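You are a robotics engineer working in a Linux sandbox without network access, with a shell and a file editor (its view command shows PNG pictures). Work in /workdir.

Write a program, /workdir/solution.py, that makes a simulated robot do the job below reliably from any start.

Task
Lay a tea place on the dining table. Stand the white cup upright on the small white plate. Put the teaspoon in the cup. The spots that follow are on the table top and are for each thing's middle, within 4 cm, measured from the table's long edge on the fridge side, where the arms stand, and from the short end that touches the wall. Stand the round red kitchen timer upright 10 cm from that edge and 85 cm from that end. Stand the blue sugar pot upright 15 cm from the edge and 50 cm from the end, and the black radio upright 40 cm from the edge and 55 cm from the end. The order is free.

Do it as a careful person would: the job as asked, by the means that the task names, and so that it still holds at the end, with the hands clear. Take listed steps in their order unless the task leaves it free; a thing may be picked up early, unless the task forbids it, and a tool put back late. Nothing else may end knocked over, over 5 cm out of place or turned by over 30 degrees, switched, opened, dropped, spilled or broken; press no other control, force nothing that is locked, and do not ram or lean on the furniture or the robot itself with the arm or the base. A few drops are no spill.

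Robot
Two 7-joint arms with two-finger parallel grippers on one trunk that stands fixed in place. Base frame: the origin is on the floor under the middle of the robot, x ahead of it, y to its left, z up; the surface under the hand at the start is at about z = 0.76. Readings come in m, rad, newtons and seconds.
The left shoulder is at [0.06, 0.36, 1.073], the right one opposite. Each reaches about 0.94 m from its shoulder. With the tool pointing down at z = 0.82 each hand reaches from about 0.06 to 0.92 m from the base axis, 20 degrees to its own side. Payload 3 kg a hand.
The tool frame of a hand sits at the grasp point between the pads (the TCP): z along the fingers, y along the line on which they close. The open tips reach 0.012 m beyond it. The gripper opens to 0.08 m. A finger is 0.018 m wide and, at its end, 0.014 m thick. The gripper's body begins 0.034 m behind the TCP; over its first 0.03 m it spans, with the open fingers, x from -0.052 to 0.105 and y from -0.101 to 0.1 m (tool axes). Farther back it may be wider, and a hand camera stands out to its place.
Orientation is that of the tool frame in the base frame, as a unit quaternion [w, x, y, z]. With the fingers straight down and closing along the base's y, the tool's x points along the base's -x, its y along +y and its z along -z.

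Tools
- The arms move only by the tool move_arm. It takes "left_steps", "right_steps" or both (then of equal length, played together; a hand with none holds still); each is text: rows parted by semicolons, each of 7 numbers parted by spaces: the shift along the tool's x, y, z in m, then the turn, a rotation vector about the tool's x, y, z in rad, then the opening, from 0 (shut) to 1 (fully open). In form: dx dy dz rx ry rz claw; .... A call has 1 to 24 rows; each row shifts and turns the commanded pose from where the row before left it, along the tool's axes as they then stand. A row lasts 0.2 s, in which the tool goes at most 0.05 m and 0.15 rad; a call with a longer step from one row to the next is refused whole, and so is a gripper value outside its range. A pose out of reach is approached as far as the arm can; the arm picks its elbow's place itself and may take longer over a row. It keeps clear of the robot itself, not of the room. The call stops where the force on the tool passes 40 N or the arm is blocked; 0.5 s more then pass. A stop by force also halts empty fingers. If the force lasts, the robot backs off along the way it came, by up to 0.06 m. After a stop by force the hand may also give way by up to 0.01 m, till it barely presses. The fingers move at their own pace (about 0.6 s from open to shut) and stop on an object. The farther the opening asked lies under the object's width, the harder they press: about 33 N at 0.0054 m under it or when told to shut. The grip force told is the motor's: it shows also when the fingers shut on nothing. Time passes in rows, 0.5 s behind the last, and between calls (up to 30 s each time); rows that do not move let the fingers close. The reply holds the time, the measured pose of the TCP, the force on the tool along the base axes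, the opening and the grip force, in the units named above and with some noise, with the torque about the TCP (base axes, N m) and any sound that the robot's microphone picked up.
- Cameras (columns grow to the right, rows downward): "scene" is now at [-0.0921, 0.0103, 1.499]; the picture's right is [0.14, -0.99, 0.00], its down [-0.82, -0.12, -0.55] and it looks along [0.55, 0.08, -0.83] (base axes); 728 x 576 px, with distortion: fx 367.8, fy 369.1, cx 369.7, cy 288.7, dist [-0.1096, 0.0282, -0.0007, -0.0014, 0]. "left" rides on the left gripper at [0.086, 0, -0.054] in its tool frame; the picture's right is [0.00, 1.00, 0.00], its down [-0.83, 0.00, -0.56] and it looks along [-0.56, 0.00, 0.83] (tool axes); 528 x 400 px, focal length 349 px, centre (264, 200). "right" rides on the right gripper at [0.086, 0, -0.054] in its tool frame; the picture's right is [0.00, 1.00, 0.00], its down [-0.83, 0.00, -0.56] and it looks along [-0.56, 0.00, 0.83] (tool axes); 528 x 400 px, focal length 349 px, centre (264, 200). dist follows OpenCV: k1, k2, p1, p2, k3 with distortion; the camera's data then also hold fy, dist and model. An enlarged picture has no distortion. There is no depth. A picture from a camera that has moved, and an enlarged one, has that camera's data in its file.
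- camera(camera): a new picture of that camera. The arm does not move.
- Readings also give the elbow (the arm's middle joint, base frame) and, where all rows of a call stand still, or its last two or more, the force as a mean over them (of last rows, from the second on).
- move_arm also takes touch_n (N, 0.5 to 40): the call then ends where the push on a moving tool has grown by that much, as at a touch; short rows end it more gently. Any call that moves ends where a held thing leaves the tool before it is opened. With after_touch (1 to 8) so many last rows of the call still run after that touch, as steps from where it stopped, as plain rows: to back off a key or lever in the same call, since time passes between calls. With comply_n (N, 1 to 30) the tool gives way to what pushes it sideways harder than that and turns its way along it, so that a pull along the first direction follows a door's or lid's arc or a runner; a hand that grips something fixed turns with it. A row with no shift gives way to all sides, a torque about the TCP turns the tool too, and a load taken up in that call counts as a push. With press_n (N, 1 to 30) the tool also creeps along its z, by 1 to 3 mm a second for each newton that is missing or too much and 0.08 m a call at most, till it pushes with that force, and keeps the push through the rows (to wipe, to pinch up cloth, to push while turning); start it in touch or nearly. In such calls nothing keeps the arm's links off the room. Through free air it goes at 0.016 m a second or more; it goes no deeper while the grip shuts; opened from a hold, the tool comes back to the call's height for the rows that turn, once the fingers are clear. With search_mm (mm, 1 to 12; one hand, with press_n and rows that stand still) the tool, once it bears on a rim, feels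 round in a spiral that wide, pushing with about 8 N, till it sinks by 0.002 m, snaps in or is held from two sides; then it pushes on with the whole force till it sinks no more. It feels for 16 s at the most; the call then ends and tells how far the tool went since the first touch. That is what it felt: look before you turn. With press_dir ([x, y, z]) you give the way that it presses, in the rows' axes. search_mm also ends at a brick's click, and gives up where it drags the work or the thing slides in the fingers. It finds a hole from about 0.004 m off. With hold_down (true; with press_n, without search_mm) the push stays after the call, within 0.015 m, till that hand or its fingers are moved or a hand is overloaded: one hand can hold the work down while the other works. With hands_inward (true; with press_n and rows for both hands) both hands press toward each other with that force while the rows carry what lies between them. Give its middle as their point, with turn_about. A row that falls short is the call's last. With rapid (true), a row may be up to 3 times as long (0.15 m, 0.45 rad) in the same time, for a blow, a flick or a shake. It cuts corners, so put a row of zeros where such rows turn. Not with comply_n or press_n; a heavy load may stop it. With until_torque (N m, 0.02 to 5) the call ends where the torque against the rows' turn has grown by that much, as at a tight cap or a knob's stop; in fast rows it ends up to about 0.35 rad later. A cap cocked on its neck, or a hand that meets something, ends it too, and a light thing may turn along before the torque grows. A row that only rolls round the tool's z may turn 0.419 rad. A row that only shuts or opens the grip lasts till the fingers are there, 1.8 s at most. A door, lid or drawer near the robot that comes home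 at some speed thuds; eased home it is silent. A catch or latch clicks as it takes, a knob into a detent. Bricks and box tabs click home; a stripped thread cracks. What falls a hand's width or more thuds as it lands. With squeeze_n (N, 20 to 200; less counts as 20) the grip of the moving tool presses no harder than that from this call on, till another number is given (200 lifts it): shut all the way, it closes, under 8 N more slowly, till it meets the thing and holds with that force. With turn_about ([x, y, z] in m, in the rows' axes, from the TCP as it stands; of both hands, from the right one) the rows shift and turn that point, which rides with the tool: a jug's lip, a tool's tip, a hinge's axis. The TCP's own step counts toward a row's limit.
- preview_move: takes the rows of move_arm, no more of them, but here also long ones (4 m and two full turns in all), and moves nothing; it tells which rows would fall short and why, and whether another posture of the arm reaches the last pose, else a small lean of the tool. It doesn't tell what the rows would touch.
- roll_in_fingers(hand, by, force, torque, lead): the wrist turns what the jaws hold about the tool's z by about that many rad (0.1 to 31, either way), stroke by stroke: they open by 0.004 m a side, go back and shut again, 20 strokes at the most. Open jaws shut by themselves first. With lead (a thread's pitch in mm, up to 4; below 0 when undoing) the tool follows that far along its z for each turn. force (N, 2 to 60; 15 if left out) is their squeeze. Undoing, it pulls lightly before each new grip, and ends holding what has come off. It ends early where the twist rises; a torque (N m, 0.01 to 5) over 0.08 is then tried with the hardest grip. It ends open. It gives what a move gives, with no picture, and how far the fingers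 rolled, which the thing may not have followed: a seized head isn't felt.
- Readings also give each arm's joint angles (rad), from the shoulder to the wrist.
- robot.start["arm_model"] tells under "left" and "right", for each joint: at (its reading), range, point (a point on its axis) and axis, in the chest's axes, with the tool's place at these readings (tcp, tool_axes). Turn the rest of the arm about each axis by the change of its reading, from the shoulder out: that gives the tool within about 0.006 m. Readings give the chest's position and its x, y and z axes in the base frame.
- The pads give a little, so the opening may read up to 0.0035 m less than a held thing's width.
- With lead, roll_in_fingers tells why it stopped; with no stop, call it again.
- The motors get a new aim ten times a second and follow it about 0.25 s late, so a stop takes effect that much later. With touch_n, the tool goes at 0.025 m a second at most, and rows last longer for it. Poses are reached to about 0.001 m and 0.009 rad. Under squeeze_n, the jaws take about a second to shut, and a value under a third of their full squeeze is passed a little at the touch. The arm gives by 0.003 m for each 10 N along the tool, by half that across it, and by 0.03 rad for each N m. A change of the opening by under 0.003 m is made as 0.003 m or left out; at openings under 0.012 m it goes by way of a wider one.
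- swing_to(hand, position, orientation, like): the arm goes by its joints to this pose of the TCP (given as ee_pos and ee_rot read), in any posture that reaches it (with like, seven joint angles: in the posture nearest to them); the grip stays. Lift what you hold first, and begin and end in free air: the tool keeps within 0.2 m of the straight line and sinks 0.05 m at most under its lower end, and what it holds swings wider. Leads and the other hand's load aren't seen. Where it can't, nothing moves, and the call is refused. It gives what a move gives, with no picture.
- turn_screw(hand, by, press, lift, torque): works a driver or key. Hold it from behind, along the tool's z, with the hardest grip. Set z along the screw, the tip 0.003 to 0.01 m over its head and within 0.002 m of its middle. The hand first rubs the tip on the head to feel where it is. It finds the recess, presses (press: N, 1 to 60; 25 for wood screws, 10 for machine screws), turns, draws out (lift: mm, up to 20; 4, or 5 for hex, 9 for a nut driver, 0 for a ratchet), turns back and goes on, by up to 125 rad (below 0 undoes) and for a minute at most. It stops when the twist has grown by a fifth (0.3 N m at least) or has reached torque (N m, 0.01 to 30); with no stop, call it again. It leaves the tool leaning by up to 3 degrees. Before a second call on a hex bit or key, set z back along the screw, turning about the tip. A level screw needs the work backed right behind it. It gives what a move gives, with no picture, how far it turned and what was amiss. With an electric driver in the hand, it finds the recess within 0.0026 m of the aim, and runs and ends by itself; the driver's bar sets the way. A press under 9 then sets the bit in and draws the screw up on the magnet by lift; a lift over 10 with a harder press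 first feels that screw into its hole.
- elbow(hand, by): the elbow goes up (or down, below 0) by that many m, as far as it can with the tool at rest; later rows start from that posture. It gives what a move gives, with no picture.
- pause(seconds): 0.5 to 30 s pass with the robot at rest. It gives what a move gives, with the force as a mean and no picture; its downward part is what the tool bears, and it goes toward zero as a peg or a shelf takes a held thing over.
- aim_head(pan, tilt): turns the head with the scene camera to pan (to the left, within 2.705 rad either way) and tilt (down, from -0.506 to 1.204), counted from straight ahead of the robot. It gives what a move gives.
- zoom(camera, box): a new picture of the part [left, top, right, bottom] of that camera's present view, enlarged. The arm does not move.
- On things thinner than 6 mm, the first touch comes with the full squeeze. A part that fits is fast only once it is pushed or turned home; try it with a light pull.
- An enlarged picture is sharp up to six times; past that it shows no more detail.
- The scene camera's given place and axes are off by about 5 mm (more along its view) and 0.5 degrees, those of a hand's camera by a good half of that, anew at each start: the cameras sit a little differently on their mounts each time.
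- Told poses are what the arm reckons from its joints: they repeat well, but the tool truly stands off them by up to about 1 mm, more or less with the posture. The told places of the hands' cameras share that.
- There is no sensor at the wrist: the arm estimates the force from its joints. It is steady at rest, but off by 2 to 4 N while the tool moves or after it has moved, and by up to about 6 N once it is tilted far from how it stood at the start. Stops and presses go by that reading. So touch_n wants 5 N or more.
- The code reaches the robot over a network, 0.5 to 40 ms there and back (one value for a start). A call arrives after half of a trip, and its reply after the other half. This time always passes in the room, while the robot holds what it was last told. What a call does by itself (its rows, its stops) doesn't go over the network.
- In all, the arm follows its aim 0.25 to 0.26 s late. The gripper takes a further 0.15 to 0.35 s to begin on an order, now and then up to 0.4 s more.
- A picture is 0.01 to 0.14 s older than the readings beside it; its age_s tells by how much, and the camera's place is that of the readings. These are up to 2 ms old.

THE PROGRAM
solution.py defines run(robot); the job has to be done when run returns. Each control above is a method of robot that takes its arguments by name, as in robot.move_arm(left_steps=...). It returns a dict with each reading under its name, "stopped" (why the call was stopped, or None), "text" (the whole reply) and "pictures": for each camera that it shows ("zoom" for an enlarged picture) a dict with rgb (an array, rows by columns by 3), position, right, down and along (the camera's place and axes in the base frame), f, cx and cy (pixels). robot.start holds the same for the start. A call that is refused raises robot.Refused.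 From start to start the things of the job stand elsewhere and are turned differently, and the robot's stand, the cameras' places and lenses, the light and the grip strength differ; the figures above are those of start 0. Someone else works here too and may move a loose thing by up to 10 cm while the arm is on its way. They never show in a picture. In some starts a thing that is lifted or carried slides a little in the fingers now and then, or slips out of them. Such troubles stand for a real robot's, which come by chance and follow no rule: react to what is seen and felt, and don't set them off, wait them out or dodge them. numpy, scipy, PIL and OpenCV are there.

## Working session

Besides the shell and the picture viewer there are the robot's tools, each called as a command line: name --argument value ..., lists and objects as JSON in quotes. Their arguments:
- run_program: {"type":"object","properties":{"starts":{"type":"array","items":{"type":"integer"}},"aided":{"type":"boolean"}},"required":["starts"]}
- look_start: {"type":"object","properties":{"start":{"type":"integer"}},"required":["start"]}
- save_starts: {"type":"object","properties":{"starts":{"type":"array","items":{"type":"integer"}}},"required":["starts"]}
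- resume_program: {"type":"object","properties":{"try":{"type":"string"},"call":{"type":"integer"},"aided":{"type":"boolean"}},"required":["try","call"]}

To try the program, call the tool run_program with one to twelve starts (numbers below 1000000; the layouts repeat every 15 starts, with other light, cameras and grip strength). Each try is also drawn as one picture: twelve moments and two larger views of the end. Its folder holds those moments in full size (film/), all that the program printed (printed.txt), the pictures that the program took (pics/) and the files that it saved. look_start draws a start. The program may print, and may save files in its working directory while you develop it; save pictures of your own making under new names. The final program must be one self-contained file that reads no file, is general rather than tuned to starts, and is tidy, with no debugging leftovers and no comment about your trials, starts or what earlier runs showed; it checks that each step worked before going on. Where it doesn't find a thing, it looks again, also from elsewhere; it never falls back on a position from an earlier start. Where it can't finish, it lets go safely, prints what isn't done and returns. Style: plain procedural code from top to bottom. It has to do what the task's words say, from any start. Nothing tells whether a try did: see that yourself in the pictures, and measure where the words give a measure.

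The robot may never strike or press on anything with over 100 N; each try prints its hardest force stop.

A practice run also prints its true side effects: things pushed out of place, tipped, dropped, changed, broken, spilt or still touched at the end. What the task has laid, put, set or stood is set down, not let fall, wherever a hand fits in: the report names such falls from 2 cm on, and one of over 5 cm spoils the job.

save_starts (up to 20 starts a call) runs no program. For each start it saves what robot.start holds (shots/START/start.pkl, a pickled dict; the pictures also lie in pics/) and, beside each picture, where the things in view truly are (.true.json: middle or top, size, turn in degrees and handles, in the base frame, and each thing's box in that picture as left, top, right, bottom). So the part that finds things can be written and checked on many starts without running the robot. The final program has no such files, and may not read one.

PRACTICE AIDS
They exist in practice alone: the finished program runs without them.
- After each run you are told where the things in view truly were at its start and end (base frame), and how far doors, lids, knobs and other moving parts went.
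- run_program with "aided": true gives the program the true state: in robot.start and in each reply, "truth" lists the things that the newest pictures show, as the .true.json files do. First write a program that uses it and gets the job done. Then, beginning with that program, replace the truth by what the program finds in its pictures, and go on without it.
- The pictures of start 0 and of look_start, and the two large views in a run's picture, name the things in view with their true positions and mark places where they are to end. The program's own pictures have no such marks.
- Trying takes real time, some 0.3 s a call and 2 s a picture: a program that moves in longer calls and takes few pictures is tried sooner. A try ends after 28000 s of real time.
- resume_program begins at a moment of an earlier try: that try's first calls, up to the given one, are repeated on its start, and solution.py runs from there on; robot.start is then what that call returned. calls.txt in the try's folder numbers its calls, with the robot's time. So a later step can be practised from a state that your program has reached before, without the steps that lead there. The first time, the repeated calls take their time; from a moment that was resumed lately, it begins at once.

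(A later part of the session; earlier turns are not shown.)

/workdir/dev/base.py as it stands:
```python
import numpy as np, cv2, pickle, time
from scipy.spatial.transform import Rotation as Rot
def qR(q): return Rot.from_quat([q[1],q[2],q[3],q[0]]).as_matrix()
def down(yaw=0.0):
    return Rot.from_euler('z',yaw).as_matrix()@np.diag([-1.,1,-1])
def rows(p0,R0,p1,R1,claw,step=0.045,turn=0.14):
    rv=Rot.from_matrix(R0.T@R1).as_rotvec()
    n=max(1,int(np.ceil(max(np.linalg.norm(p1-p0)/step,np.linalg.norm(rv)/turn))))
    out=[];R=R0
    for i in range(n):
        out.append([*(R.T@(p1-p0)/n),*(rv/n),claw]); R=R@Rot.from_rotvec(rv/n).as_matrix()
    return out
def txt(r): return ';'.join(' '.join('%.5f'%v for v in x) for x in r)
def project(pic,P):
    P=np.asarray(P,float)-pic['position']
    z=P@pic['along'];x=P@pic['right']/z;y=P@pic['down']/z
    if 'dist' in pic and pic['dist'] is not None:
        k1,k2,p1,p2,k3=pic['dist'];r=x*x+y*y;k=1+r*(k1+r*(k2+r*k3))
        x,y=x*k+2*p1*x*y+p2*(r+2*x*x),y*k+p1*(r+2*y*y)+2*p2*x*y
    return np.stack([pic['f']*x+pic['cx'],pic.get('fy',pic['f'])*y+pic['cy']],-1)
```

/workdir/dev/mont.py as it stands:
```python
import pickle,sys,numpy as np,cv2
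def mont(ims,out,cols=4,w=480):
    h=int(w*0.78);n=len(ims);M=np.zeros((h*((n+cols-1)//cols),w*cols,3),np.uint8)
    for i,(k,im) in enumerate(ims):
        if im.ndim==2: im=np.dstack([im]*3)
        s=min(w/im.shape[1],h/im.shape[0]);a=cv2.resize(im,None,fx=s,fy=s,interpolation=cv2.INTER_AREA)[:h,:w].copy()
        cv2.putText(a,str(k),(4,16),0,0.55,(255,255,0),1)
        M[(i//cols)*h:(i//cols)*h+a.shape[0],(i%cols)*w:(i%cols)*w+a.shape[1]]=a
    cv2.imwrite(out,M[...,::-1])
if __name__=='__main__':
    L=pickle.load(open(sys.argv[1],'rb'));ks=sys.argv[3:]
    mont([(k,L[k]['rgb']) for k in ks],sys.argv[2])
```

```bash
cd /workdir; grep -v -E "^(left_|right_|chest|head)" runs/004_start1/printed.txt | cut -c1-330 | head -120; python3 dev/mont.py runs/004_start1/log.pkl pics/a.png cup1 cup1_h cup3 cup4 pot1 pot2 pot2_h pot3 timer1 timer1_h timer2 timer2_h radio1 radio2 radio2_h radio3 sp0_h sp1 sp1_h sp4
```

```text
 t 1.0 [0.585, 0.2174, 1.1503] F [-0.3, -1.0, -0.3] T [0.21, -0.29, -0.03] gap 0.08 0.1 q [0.176, -0.056, 0.087, 1.929, 0.007, 1.269, 0.262]   []
 t 2.5 [0.4496, 0.3589, 1.2498] F [-0.4, -2.2, -1.8] T [0.15, -0.1, 0.08] gap 0.08 0.1 q [0.08, -0.522, -0.059, 2.128, -0.026, 1.532, 0.03]   []
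 t 3.4 [0.4613, -0.2598, 1.1502] F [-0.6, -1.2, -0.8] T [0.14, -0.09, -0.08] gap 0.08 0.3 q [0.105, -0.461, 0.119, 2.33, 0.056, 1.269, 0.194]   []
 t 5.6 [0.4506, -0.4495, 1.2498] F [-0.7, -2.6, 0.4] T [0.21, -0.07, 0.0] gap 0.08 0.0 q [-0.028, -0.492, -0.148, 2.098, -0.07, 1.531, -0.157]   []
--- cup
 t 9.8 [0.4449, -0.3672, 1.1505] F [-0.1, -2.0, 0.8] T [0.17, 0.0, -0.07] gap 0.08 0.2 q [0.253, -0.564, -0.225, 2.4, -0.124, 1.299, -1.072]   []
 t 11.6 [0.4447, -0.3678, 0.8883] F [1.7, -1.6, 0.9] T [0.09, 0.19, -0.08] gap 0.08 0.0 q [0.278, -0.12, -0.314, 2.772, -0.079, 0.49, -1.131]   []
    [('tea cup', [0.437, -0.385, 0.795], -113.0, 0, None)]
at t 13.0 [0.4437, -0.3682, 0.808] F [0.6, -2.1, 1.8] T [0.07, -0.05, -0.16] gap 0.08 0.0 q [0.272, 0.168, -0.25, 2.758, 0.187, 0.229, -1.323]   []
grip t 14.6 [0.4437, -0.3682, 0.8076] F [-0.7, -3.2, 0.2] T [0.18, -0.2, -0.13] gap 0.0635 33.3 q [0.271, 0.168, -0.248, 2.758, 0.187, 0.227, -1.323]   []
    [('tea cup', [0.437, -0.385, 0.795], -113.0, 0, None)]
lift t 15.8 [0.4448, -0.368, 0.8475] F [0.5, -2.0, -4.1] T [0.02, 0.13, -0.14] gap 0.0635 32.6 q [0.3, 0.019, -0.318, 2.773, 0.021, 0.353, -1.204]   []
    [('tea cup', [0.437, -0.385, 0.835], -113.0, 0, None)]
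carry t 18.7 [0.4254, -0.0522, 0.8546] F [-1.3, -2.2, -1.6] T [0.23, -0.17, -0.01] gap 0.0635 33.0 q [0.733, 0.197, -0.031, 2.475, 0.017, 0.469, -0.482]   []
 t 19.6 [0.4256, -0.0521, 0.8246] F [1.1, -0.3, -3.0] T [0.05, 0.09, -0.13] gap 0.0635 32.9 q [0.726, 0.278, -0.023, 2.468, 0.021, 0.396, -0.483]   []
    [('tea cup', [0.418, -0.069, 0.812], -113.0, 0, None), ('dessert plate', [0.426, -0.052, 0.772], -10.0, 0, None)]
touch t 21.4 [0.4259, -0.0521, 0.8126] F [-0.1, -1.3, -1.7] T [-0.01, 0.09, -0.05] gap 0.0635 33.0 q [0.723, 0.312, -0.019, 2.463, 0.023, 0.368, -0.483] STOP stopped in row 6 (right hand): the force on the tool changed by as much as was asked; the commanded pose now lies on the row's line, as far along as the tool got [('stopped
clock: 21.4
right joints allow a turn about the tool's z of: [3.316, -3.84]
stopped in row 6 (right hand): the force on the tool changed by as much as was asked; the commanded pose now lies on the row's line, as far along as the tool got
grip t 22.6 [0.426, -0.0521, 0.8127] F [-0.1, -1.1, -0.1] T [-0.05, 0.06, 0.02] gap 0.08 0.1 q [0.723, 0.312, -0.021, 2.463, 0.023, 0.37, -0.483]   []
 t 23.7 [0.4254, -0.0529, 0.9149] F [-1.6, -0.5, 1.1] T [-0.05, -0.14, -0.03] gap 0.08 0.1 q [0.714, 0.047, -0.016, 2.468, 0.003, 0.627, -0.469]   []
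    [('tea cup', [0.419, -0.069, 0.8], -113.0, 1, None), ('dessert plate', [0.426, -0.052, 0.772], -10.0, 0, None)]
 t 25.6 [0.4252, -0.0515, 1.1503] F [0.8, -1.5, -1.4] T [0.05, 0.04, -0.04] gap 0.08 0.0 q [0.691, -0.255, 0.009, 2.145, 0.003, 1.251, -0.468]   []
 t 28.2 [0.4498, -0.4496, 1.2513] F [-0.3, -0.7, 0.6] T [0.07, -0.05, -0.06] gap 0.08 0.1 q [0.244, -0.525, -0.349, 2.091, -0.168, 1.553, -0.058]   []
--- pot
 t 31.1 [0.5175, 0.2362, 1.1507] F [0.1, 1.2, 0.0] T [-0.07, -0.02, 0.05] gap 0.0401 0.1 q [0.414, -0.269, -0.134, 2.155, -0.04, 1.257, -1.278]   []
 t 32.8 [0.5171, 0.2367, 0.9049] F [0.1, -1.0, 1.9] T [0.31, -0.18, 0.25] gap 0.0401 0.1 q [0.4, 0.063, -0.136, 2.482, 0.01, 0.6, -1.312]   []
    [('kitchen timer', [0.65, 0.23, 0.777], 90.0, 0, None), ('sugar pot', [0.453, 0.237, 0.803], -9.0, 0, None), ('dial', [0.65, 0.23, 0.808], None, None, 0.0)]
at t 34.2 [0.5176, 0.2359, 0.8251] F [-0.2, -0.9, 1.1] T [0.23, -0.21, 0.19] gap 0.0401 0.1 q [0.38, 0.271, -0.105, 2.48, 0.065, 0.396, -1.351]   []
grip t 35.5 [0.5176, 0.236, 0.8251] F [-2.1, -0.5, -0.6] T [0.16, -0.31, 0.17] gap 0.0 26.1 q [0.37, 0.271, -0.096, 2.482, 0.08, 0.393, -1.367]   []
    [('kitchen timer', [0.65, 0.23, 0.777], 90.0, 0, None), ('sugar pot', [0.414, 0.195, 0.803], -9.0, 0, None), ('dial', [0.65, 0.23, 0.808], None, None, 0.0)]
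lift t 36.5 [0.5176, 0.236, 0.856] F [-1.2, -1.2, -1.8] T [0.2, -0.33, 0.03] gap 0.0 25.9 q [0.375, 0.187, -0.105, 2.489, 0.056, 0.468, -1.347]   []
    [('kitchen timer', [0.65, 0.23, 0.777], 90.0, 0, None), ('sugar pot', [0.414, 0.195, 0.803], -9.0, 0, None), ('dial', [0.65, 0.23, 0.808], None, None, 0.0)]
carry t 37.9 [0.5446, 0.1588, 0.8556] F [0.3, 0.7, -0.3] T [-0.01, -0.04, 0.11] gap 0.0 25.7 q [0.504, 0.297, -0.106, 2.314, 0.07, 0.534, -1.23]   []
 t 38.8 [0.5442, 0.1592, 0.8353] F [0.1, -1.4, 0.3] T [0.16, -0.15, -0.03] gap 0.0 25.7 q [0.496, 0.344, -0.096, 2.311, 0.082, 0.489, -1.237]   []
    [('kitchen timer', [0.65, 0.23, 0.777], 90.0, 0, None), ('sugar pot', [0.414, 0.195, 0.803], -9.0, 0, None), ('dial', [0.65, 0.23, 0.808], None, None, 0.0)]
touch t 40.8 [0.5448, 0.159, 0.8169] F [-1.3, 0.0, -1.6] T [0.05, -0.29, 0.15] gap 0.0 25.9 q [0.489, 0.389, -0.087, 2.304, 0.089, 0.449, -1.243]   []
clock: 40.8
left joints allow a turn about the tool's z of: [3.142, -4.014]
grip t 42.1 [0.5448, 0.159, 0.8169] F [-1.2, 0.0, -1.6] T [0.07, -0.28, 0.16] gap 0.0401 0.1 q [0.489, 0.389, -0.087, 2.306, 0.089, 0.449, -1.243]   []
 t 43.3 [0.5447, 0.1592, 0.9259] F [0.8, -0.6, -1.5] T [0.06, -0.05, 0.18] gap 0.0401 0.0 q [0.492, 0.143, -0.099, 2.302, 0.031, 0.696, -1.201]   []
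    [('kitchen timer', [0.65, 0.23, 0.777], 90.0, 0, None), ('sugar pot', [0.414, 0.195, 0.803], -9.0, 0, None), ('dial', [0.65, 0.23, 0.808], None, None, 0.0)]
 t 44.9 [0.5446, 0.1596, 1.1502] F [-0.4, -1.6, -1.1] T [0.32, -0.13, 0.01] gap 0.0401 0.0 q [0.476, -0.117, -0.08, 1.998, -0.01, 1.258, -1.171]   []
 t 47.8 [0.4495, 0.3593, 1.2496] F [-0.3, -2.2, -0.9] T [0.31, -0.19, 0.24] gap 0.08 0.0 q [0.162, -0.525, -0.12, 2.128, -0.059, 1.536, 0.061]   []
--- timer
 t 50.3 [0.6489, 0.2305, 1.1505] F [0.7, -1.2, -0.8] T [0.19, -0.21, 0.08] gap 0.08 0.1 q [0.236, 0.129, -0.021, 1.7, 0.002, 1.312, 0.213]   []
 t 52.9 [0.6495, 0.2291, 0.8721] F [-1.2, -1.3, 1.3] T [0.06, -0.29, 0.26] gap 0.08 0.0 q [0.229, 0.44, -0.01, 2.016, 0.005, 0.688, 0.213]   []
    [('teaspoon', [0.715, 0.317, 0.764], -15.0, 0, None), ('kitchen timer', [0.65, 0.23, 0.777], 90.0, 0, None), ('dial', [0.65, 0.23, 0.808], None, None, 0.0)]
at t 54.3 [0.6498, 0.2288, 0.7919] F [0.5, 0.8, 1.2] T [0.07, -0.13, 0.08] gap 0.08 0.1 q [0.227, 0.607, -0.007, 1.995, 0.005, 0.541, 0.213]   []
grip t 56.0 [0.6496, 0.2288, 0.7918] F [0.9, 0.9, 1.2] T [0.06, -0.11, 0.08] gap 0.0617 32.6 q [0.227, 0.606, -0.007, 1.995, 0.005, 0.541, 0.213]   []
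    [('teaspoon', [0.715, 0.317, 0.764], -15.0, 0, None), ('kitchen timer', [0.65, 0.229, 0.777], 90.0, 0, None), ('dial', [0.65, 0.229, 0.808], None, None, 0.0)]
lift t 57.5 [0.6494, 0.2296, 0.8997] F [-0.6, -1.2, -0.8] T [0.05, -0.31, -0.01] gap 0.0517 0.1 q [0.225, 0.387, -0.007, 2.014, 0.003, 0.742, 0.213] STOP stopped in row 6 (left hand): the held thing left the tool; the commanded pose is now the measured one [('stopped in row 6 (left hand)', 'the held thing left the tool; the comm
    [('teaspoon', [0.715, 0.317, 0.764], -15.0, 0, None), ('kitchen timer', [0.65, 0.215, 0.777], 90.0, 0, None), ('dial', [0.65, 0.215, 0.808], None, None, 0.0)]
carry t 61.3 [0.4297, -0.1882, 0.9118] F [1.4, -0.7, -0.3] T [0.31, 0.07, 0.19] gap 0.0 25.9 q [0.813, 0.529, 0.185, 1.756, -0.124, 0.873, 1.052]   []
 t 63.2 [0.4297, -0.1889, 0.8022] F [1.1, -2.5, 0.3] T [0.4, 0.01, 0.18] gap 0.0 25.4 q [0.836, 0.724, 0.154, 1.747, -0.161, 0.686, 1.075]   []
    [('tea cup', [0.419, -0.069, 0.8], -113.0, 1, None), ('dessert plate', [0.426, -0.052, 0.772], -10.0, 0, None)]
touch t 65.2 [0.4302, -0.1892, 0.7846] F [-0.4, -0.9, 0.7] T [0.19, -0.14, 0.25] gap 0.0 25.4 q [0.841, 0.761, 0.148, 1.735, -0.164, 0.66, 1.077]   []
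clock: 65.2
left joints allow a turn about the tool's z of: [5.236, -1.571]
grip t 66.5 [0.4302, -0.1892, 0.7846] F [-0.5, -0.9, 0.7] T [0.2, -0.16, 0.26] gap 0.08 0.0 q [0.84, 0.759, 0.148, 1.735, -0.164, 0.66, 1.077]   []
 t 68.4 [0.4293, -0.189, 0.8914] F [-0.2, -1.4, -0.2] T [0.23, -0.19, 0.11] gap 0.08 0.1 q [0.819, 0.56, 0.178, 1.761, -0.126, 0.833, 1.054]   []
    [('tea cup', [0.419, -0.069, 0.8], -113.0, 1, None), ('dessert plate', [0.426, -0.052, 0.772], -10.0, 0, None)]
 t 70.2 [0.4302, -0.1894, 1.1495] F [-0.4, -0.1, -0.4] T [0.02, -0.16, -0.01] gap 0.08 0.1 q [0.805, 0.342, 0.215, 1.414, -0.072, 1.395, 1.018]   []
 t 73.3 [0.4497, 0.361, 1.2502] F [1.0, -1.2, -2.4] T [0.15, -0.03, 0.0] gap 0.08 0.2 q [0.422, -0.552, -0.312, 2.121, -0.157, 1.552, 0.154]   []
--- radio
 t 75.8 [0.7318, -0.2058, 1.1509] F [-1.6, -1.9, -0.8] T [0.01, -0.11, -0.09] gap 0.0481 0.1 q [0.408, 0.457, -0.251, 1.244, 0.11, 1.456, -1.234]   []
 t 76.9 [0.7321, -0.2065, 1.0244] F [0.3, -2.7, 0.4] T [0.21, 0.0, -0.05] gap 0.0481 0.0 q [0.443, 0.49, -0.271, 1.522, 0.138, 1.147, -1.251]   []
    [('radio', [0.733, -0.207, 0.856], -100.0, 0, None), ('radio volume knob', [0.673, -0.249, 0.816], None, None, 0.0)]
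at t 78.7 [0.7327, -0.2068, 0.9444] F [-0.7, -0.2, -0.9] T [-0.06, -0.11, 0.01] gap 0.0481 0.0 q [0.426, 0.571, -0.243, 1.604, 0.155, 0.986, -1.264]   []
grip t 80.0 [0.7328, -0.2069, 0.9445] F [0.3, -0.5, -0.8] T [-0.03, -0.13, 0.01] gap 0.0118 32.7 q [0.426, 0.572, -0.243, 1.602, 0.155, 0.986, -1.264]   []
    [('radio', [0.733, -0.207, 0.856], -100.0, 0, None), ('radio volume knob', [0.673, -0.249, 0.816], None, None, 0.0)]
lift t 81.0 [0.7314, -0.207, 0.9742] F [1.2, -2.2, -10.7] T [0.16, 0.15, -0.01] gap 0.0118 32.9 q [0.424, 0.532, -0.243, 1.585, 0.141, 1.044, -1.255]   []
    [('radio', [0.732, -0.207, 0.886], -100.0, 0, None), ('radio volume knob', [0.673, -0.249, 0.845], None, None, 0.0), ('radio tuning knob', [0.665, -0.295, 0.845], None, None, 0.0)]
carry t 83.4 [0.6991, 0.0506, 0.9738] F [0.1, -1.7, -13.2] T [0.0, -0.02, -0.08] gap 0.0118 32.6 q [0.674, 0.796, -0.162, 1.133, 0.122, 1.22, -0.88]   []
 t 84.5 [0.699, 0.05, 0.9534] F [-1.7, 0.3, -7.9] T [-0.21, -0.24, -0.06] gap 0.0118 32.7 q [0.672, 0.812, -0.157, 1.161, 0.122, 1.178, -0.881]   []
    [('radio', [0.7, 0.05, 0.865], -100.0, 1, None), ('radio volume knob', [0.641, 0.008, 0.824], None, None, 0.0)]
touch t 86.4 [0.6994, 0.0504, 0.9447] F [-0.5, 0.3, -6.7] T [-0.18, -0.14, -0.08] gap 0.0118 33.2 q [0.67, 0.822, -0.154, 1.162, 0.122, 1.166, -0.881] STOP stopped in row 7 (right hand): the force on the tool changed by as much as was asked; the commanded pose now lies on the row's line, as far along as the tool got [('stopped i
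clock: 86.4
right joints allow a turn about the tool's z of: [3.142, -2.967]
stopped in row 7 (right hand): the force on the tool changed by as much as was asked; the commanded pose now lies on the row's line, as far along as the tool got
grip t 87.8 [0.6987, 0.0502, 0.9447] F [-0.3, -1.1, 0.9] T [-0.06, 0.0, -0.07] gap 0.0479 0.0 q [0.67, 0.819, -0.154, 1.169, 0.12, 1.162, -0.881]   []
 t 88.9 [0.6991, 0.0491, 1.0439] F [1.5, -0.9, 0.6] T [-0.06, 0.12, 0.0] gap 0.0479 0.1 q [0.653, 0.768, -0.145, 1.0, 0.101, 1.379, -0.869]   []
    [('radio', [0.701, 0.05, 0.856], -100.0, 0, None), ('radio volume knob', [0.641, 0.008, 0.816], None, None, 0.0)]
 t 90.2 [0.6989, 0.0494, 1.1262] F [0.4, -0.4, -1.6] T [0.09, 0.08, -0.11] gap 0.0479 0.2 q [0.602, 0.932, -0.105, 0.496, 0.086, 1.717, -0.846]   [('right hand out of reach, approached as far as the arm can', 'row 3 (row 3: the arm is stretched; short by 0.024 m and 0.0 rad)')]
 t 93.7 [0.4484, -0.4517, 1.2259] F [0.3, 0.2, 0.0] T [-0.15, -0.01, -0.06] gap 0.0798 0.0 q [0.267, -0.552, -0.38, 2.171, -0.188, 1.487, -0.042]   []
--- spoon
[[ 0.81009356 -0.25881905  0.52608091]
 [-0.21706392 -0.96592583 -0.14096295]
 [ 0.54463904  0.         -0.83867057]]
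 t 97.8 [0.6753, 0.3282, 1.1508] F [-1.6, -2.4, 0.4] T [0.35, -0.29, 0.02] gap 0.0317 0.0 q [0.55, 0.199, -0.552, 1.641, 0.105, 1.332, -1.923]   []
 t 101.5 [0.6751, 0.3265, 1.1009] F [-0.5, -0.9, 2.0] T [-0.16, -0.08, 0.24] gap 0.0317 0.1 q [0.562, -0.031, -0.506, 2.231, 0.269, 0.382, -3.571]   []
 t 104.3 [0.6747, 0.3264, 0.8554] F [-0.5, -1.3, 1.4] T [0.13, -0.08, 0.16] gap 0.0317 0.2 q [-0.314, 0.513, 0.312, 2.297, -0.188, -0.199, -3.292]   []
    [('teaspoon', [0.715, 0.317, 0.764], -15.0, 0, None), ('kitchen timer', [0.65, 0.215, 0.777], 90.0, 0, None), ('dial', [0.65, 0.215, 0.808], None, None, 0.0)]
 t 105.7 [0.6749, 0.3261, 0.7856] F [-0.2, -1.0, 0.2] T [0.19, -0.15, 0.21] gap 0.0317 0.1 q [-0.215, 0.695, 0.206, 2.227, -0.195, -0.319, -3.293]   []
touch t 106.9 [0.6746, 0.3269, 0.7834] F [-0.3, 0.1, 1.3] T [-0.08, -0.03, 0.17] gap 0.0317 0.0 q [-0.215, 0.702, 0.206, 2.224, -0.201, -0.321, -3.29] STOP stopped in row 3 (left hand): the force on the tool changed by as much as was asked; the commanded pose now lies on the row's line, as far along as the tool got [('stopped in
up t 107.6 [0.6745, 0.3267, 0.7845] F [-0.9, -0.5, -0.9] T [0.05, -0.44, 0.13] gap 0.0317 0.1 q [-0.213, 0.698, 0.204, 2.225, -0.199, -0.321, -3.29]   []
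grip t 108.9 [0.6745, 0.3262, 0.7848] F [0.2, -0.2, 0.9] T [-0.04, -0.13, 0.27] gap 0.0 25.9 q [-0.199, 0.696, 0.194, 2.225, -0.194, -0.321, -3.29]   []
    [('teaspoon', [0.715, 0.317, 0.764], -15.0, 0, None), ('kitchen timer', [0.65, 0.214, 0.777], 90.0, 0, None), ('dial', [0.65, 0.214, 0.808], None, None, 0.0)]
lift t 110.1 [0.6766, 0.3269, 0.8256] F [0.8, 0.0, 0.5] T [0.0, -0.02, 0.13] gap 0.0 25.3 q [-0.243, 0.588, 0.232, 2.264, -0.227, -0.25, -3.255]   []
    [('teaspoon', [0.715, 0.317, 0.764], -15.0, 0, None), ('kitchen timer', [0.65, 0.214, 0.777], 90.0, 0, None), ('dial', [0.65, 0.214, 0.808], None, None, 0.0)]
 t 111.7 [0.6767, 0.3267, 1.0259] F [-0.7, -1.6, 0.0] T [0.18, -0.17, 0.3] gap 0.0 25.9 q [-0.934, 0.166, 0.984, 2.3, 0.002, 0.19, -3.403]   []
 t 115.4 [0.6766, 0.3262, 1.0256] F [-0.6, -0.6, -1.6] T [0.1, -0.18, 0.01] gap 0.0 26.0 q [-0.433, 0.286, 0.531, 1.857, -0.166, 1.045, -1.339]   []
[-0.23828773  0.24535023 -0.93969262]
 t 118.5 [0.4513, -0.0802, 1.0249] F [-0.8, -0.5, 1.2] T [0.06, -0.08, 0.2] gap 0.0 25.9 q [-0.063, 0.044, 0.853, 2.426, -0.408, 0.047, 0.379]   []
    [('tea cup', [0.419, -0.069, 0.8], -113.0, 1, None)]
 t 119.7 [0.471, -0.0994, 0.9596] F [-0.1, -0.8, 0.0] T [-0.08, -0.35, 0.24] gap 0.0 25.8 q [0.342, 0.283, 0.365, 2.231, -1.19, 0.017, 1.044]   []
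 t 120.8 [0.4565, -0.0845, 0.9035] F [0.0, -2.2, 1.1] T [0.14, -0.06, 0.27] gap 0.0 26.1 q [0.457, 0.382, 0.234, 2.126, -1.918, -0.007, 1.763]   []
touch t 123.3 [0.4492, -0.0765, 0.8755] F [-1.0, -0.6, 1.2] T [0.0, -0.26, 0.25] gap 0.0 25.8 q [0.18, 0.469, 0.532, 2.147, -2.073, 0.119, 1.827]   []
    [('tea cup', [0.419, -0.069, 0.8], -113.0, 1, None), ('dessert plate', [0.426, -0.052, 0.772], -10.0, 0, None)]
grip t 124.5 [0.4493, -0.0764, 0.8755] F [-1.0, -0.6, 1.1] T [-0.03, -0.25, 0.24] gap 0.0319 0.0 q [0.182, 0.469, 0.532, 2.147, -2.073, 0.119, 1.827]   []
 t 125.5 [0.4158, -0.0421, 0.9396] F [-0.2, -1.8, 0.6] T [-0.04, -0.31, 0.12] gap 0.0319 0.1 q [0.162, 0.182, 0.506, 2.342, -1.883, -0.014, 1.717]   []
 t 128.1 [0.4161, -0.0433, 1.1499] F [0.2, -1.9, 0.4] T [0.17, -0.2, 0.19] gap 0.0319 0.0 q [0.688, -0.337, 0.162, 2.466, 0.059, 0.368, 0.009]   []
 t 130.6 [0.4489, 0.3594, 1.2517] F [0.7, -1.6, -0.6] T [0.33, -0.17, 0.1] gap 0.0796 0.1 q [0.246, -0.529, -0.178, 2.119, -0.091, 1.546, 0.093]   []
    [('tea cup', [0.419, -0.069, 0.8], -113.0, 1, None), ('dessert plate', [0.426, -0.052, 0.772], -10.0, 0, None)]
```

View /workdir/pics/a.png

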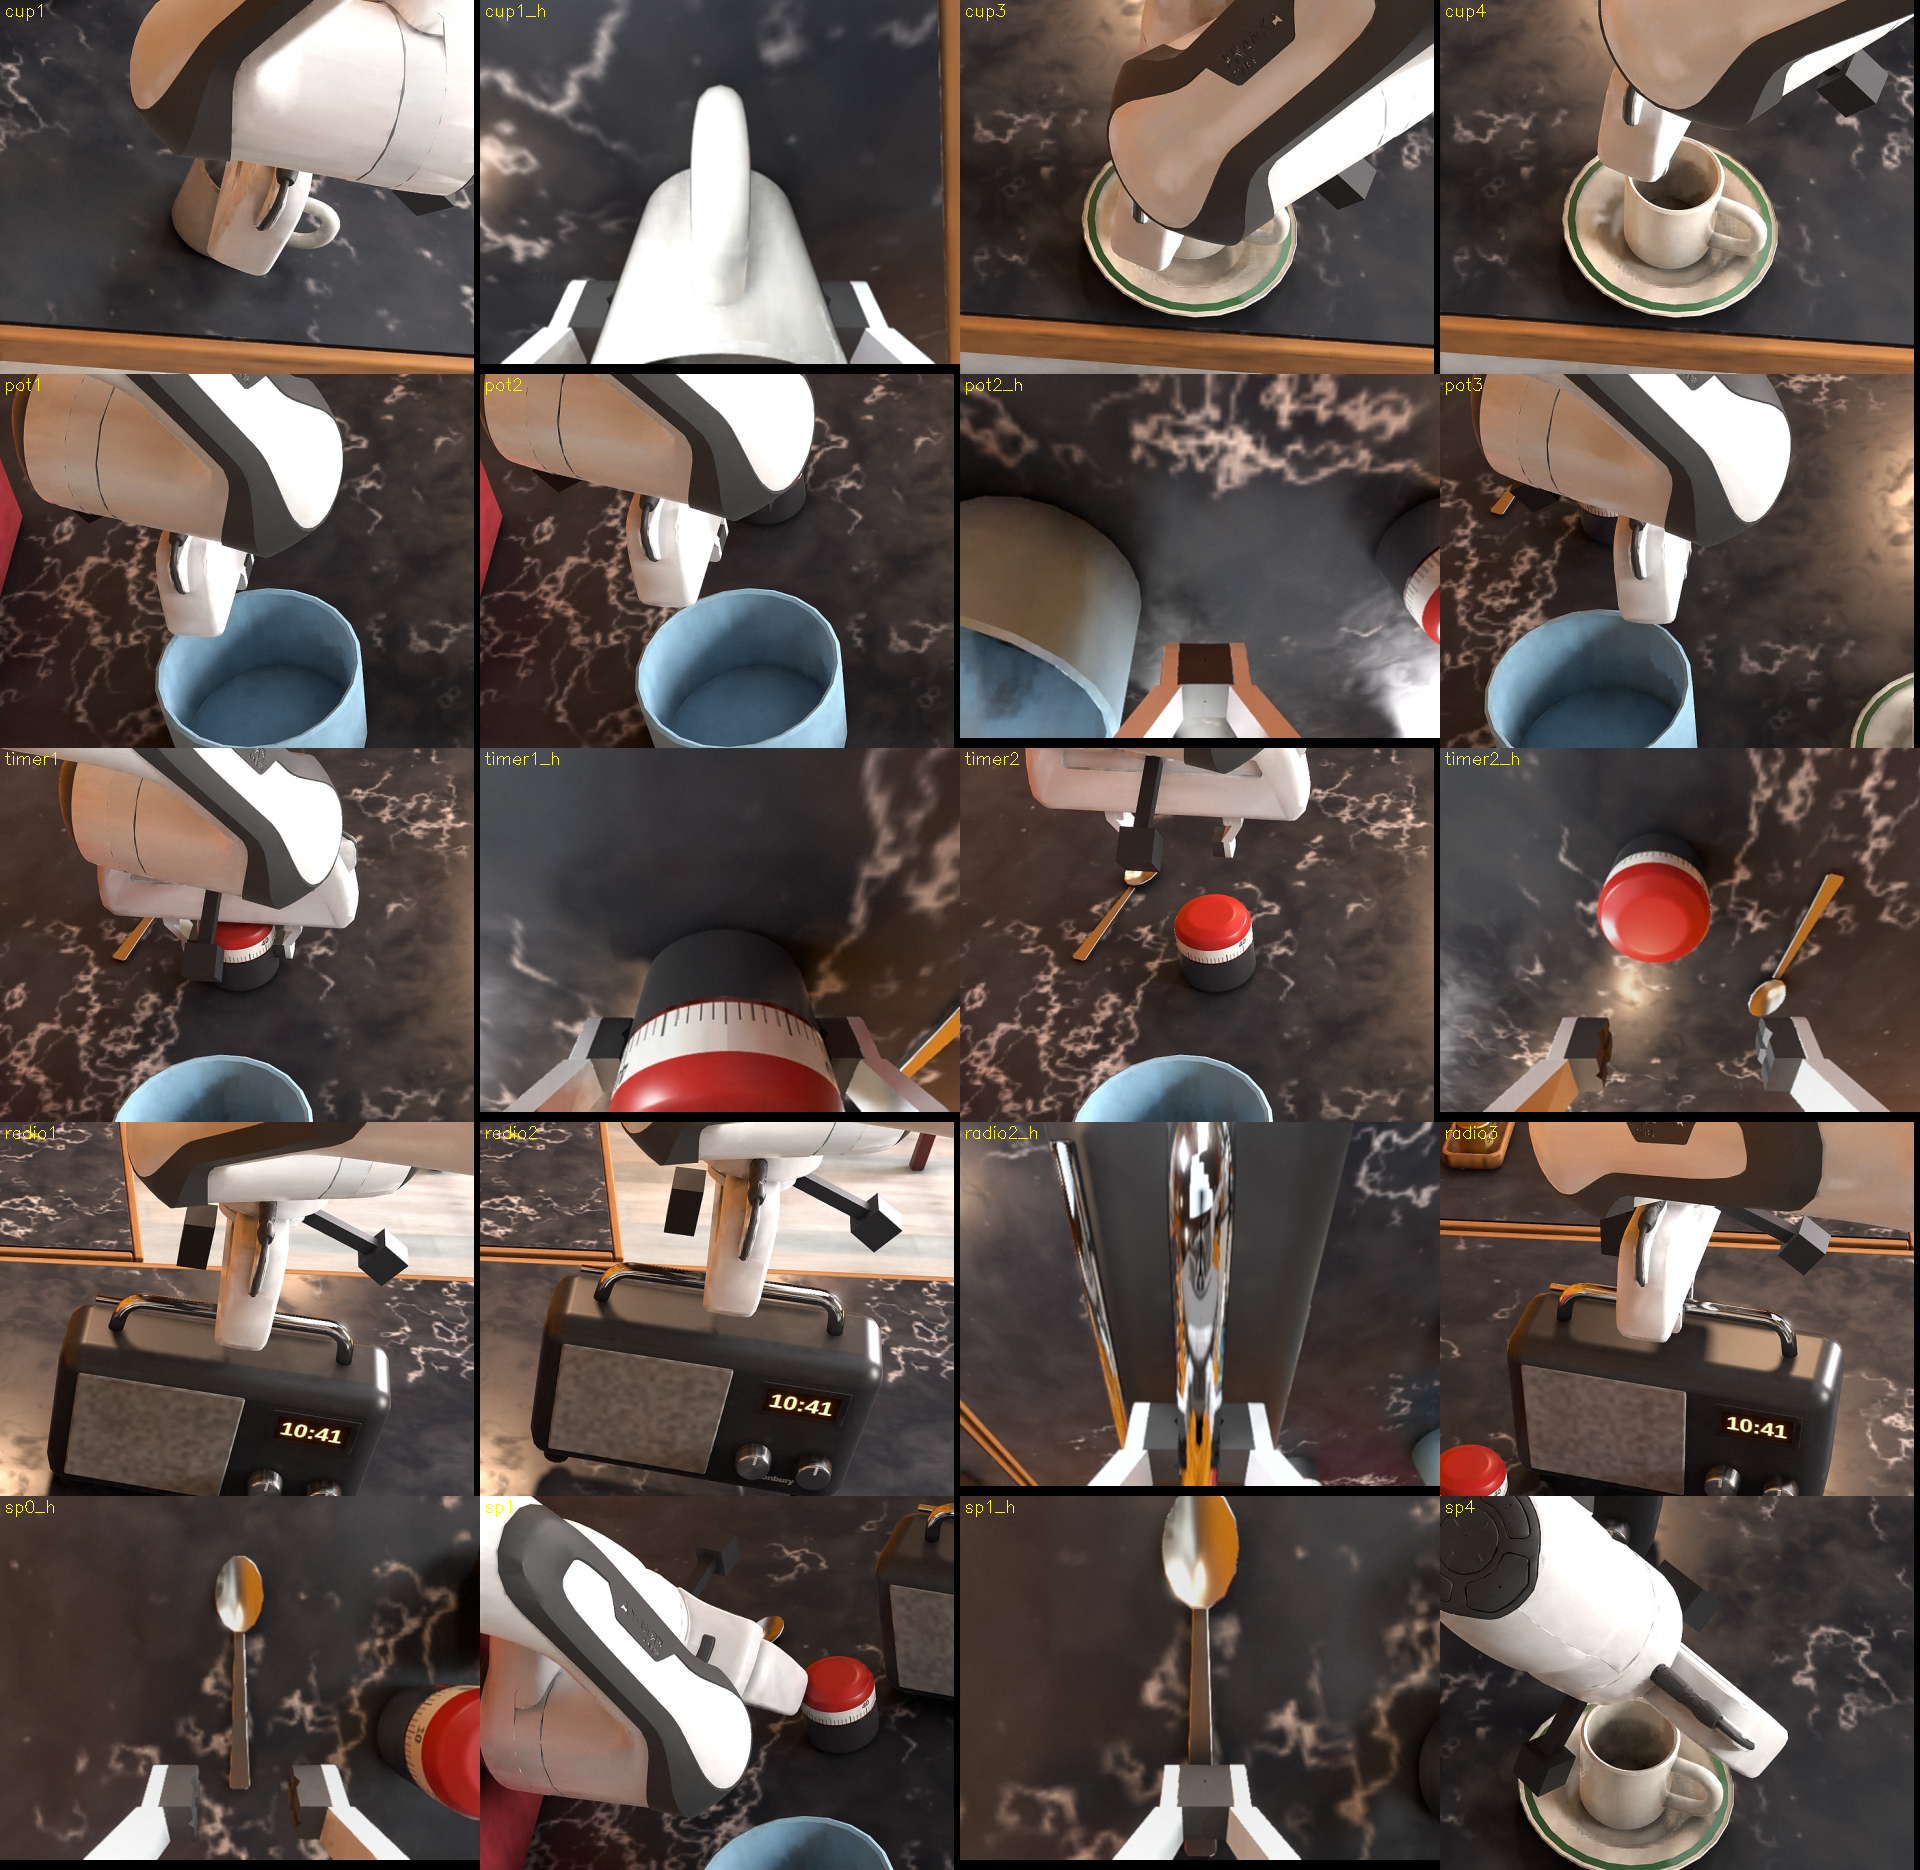

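```bash
cd /workdir; cat > dev/meas.py <<'E'
import sys; sys.path.insert(0,'/workdir/dev')
from base import *
from mont import mont
def plane(pic,o,u,v,ur,vr,res=0.0005,grid=0.01):
    a=np.arange(ur[0],ur[1],res);b=np.arange(vr[1],vr[0],-res)
    P=np.array(o)+a[None,:,None]*np.array(u)+b[:,None,None]*np.array(v)
    m=project(pic,P).astype(np.float32)
    im=cv2.remap(pic['rgb'],m[...,0],m[...,1],cv2.INTER_LINEAR)
    im=(255*(im/255.)**0.75).astype(np.uint8);ov=im.copy()
    for k in np.arange(np.ceil(ur[0]/grid),ur[1]/grid):
        x=int(round((k*grid-ur[0])/res));cv2.line(ov,(x,0),(x,9999),(255,255,0) if k%5==0 else (0,255,0),1)
    for k in np.arange(np.ceil(vr[0]/grid),vr[1]/grid):
        y=int(round((vr[1]-k*grid)/res));cv2.line(ov,(0,y),(9999,y),(255,255,0) if k%5==0 else (0,255,0),1)
    im=cv2.addWeighted(im,0.8,ov,0.2,0)
    for k in np.arange(np.ceil(ur[0]/grid),ur[1]/grid):
        if k%5==0: cv2.putText(im,'%d'%round(k*grid*1000),(int((k*grid-ur[0])/res),im.shape[0]-4),0,0.45,(255,255,0),1)
    for k in np.arange(np.ceil(vr[0]/grid),vr[1]/grid):
        if k%5==0: cv2.putText(im,'%d'%round(k*grid*1000),(0,int((vr[1]-k*grid)/res)),0,0.45,(255,255,0),1)
    return im
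if __name__=='__main__':
    L=pickle.load(open('runs/004_start1/log.pkl','rb'));Z=pickle.load(open('runs/003_start1/log.pkl','rb'))
    R=down(np.radians(80))
    y=np.radians(-100);u=[np.cos(y),np.sin(y),0];n=np.array([-np.sin(y),np.cos(y),0])
    ims=[('hand',plane(L['radio2'],[0.7314,-0.207,0.9742],R[:,0],-R[:,2],(-0.15,0.15),(-0.06,0.17),0.0004)),
     ('radio mid',plane(Z['radio'],[0.733,-0.207,0.76],u,[0,0,1],(-0.16,0.16),(-0.03,0.22),0.0004)),
     ('radio front',plane(Z['radio'],np.array([0.733,-0.207,0.76])-0.043*n,u,[0,0,1],(-0.16,0.16),(-0.03,0.22),0.0004)),
     ('spoon',plane(L['sp0_h'],[0.715,0.317,0.764],[np.cos(-.262),np.sin(-.262),0],[np.sin(.262),np.cos(.262),0],(-0.09,0.09),(-0.07,0.07),0.00025))]
    mont(ims,'pics/a.png',2,800)
E
python3 dev/meas.py
```

```text
(no output)
```

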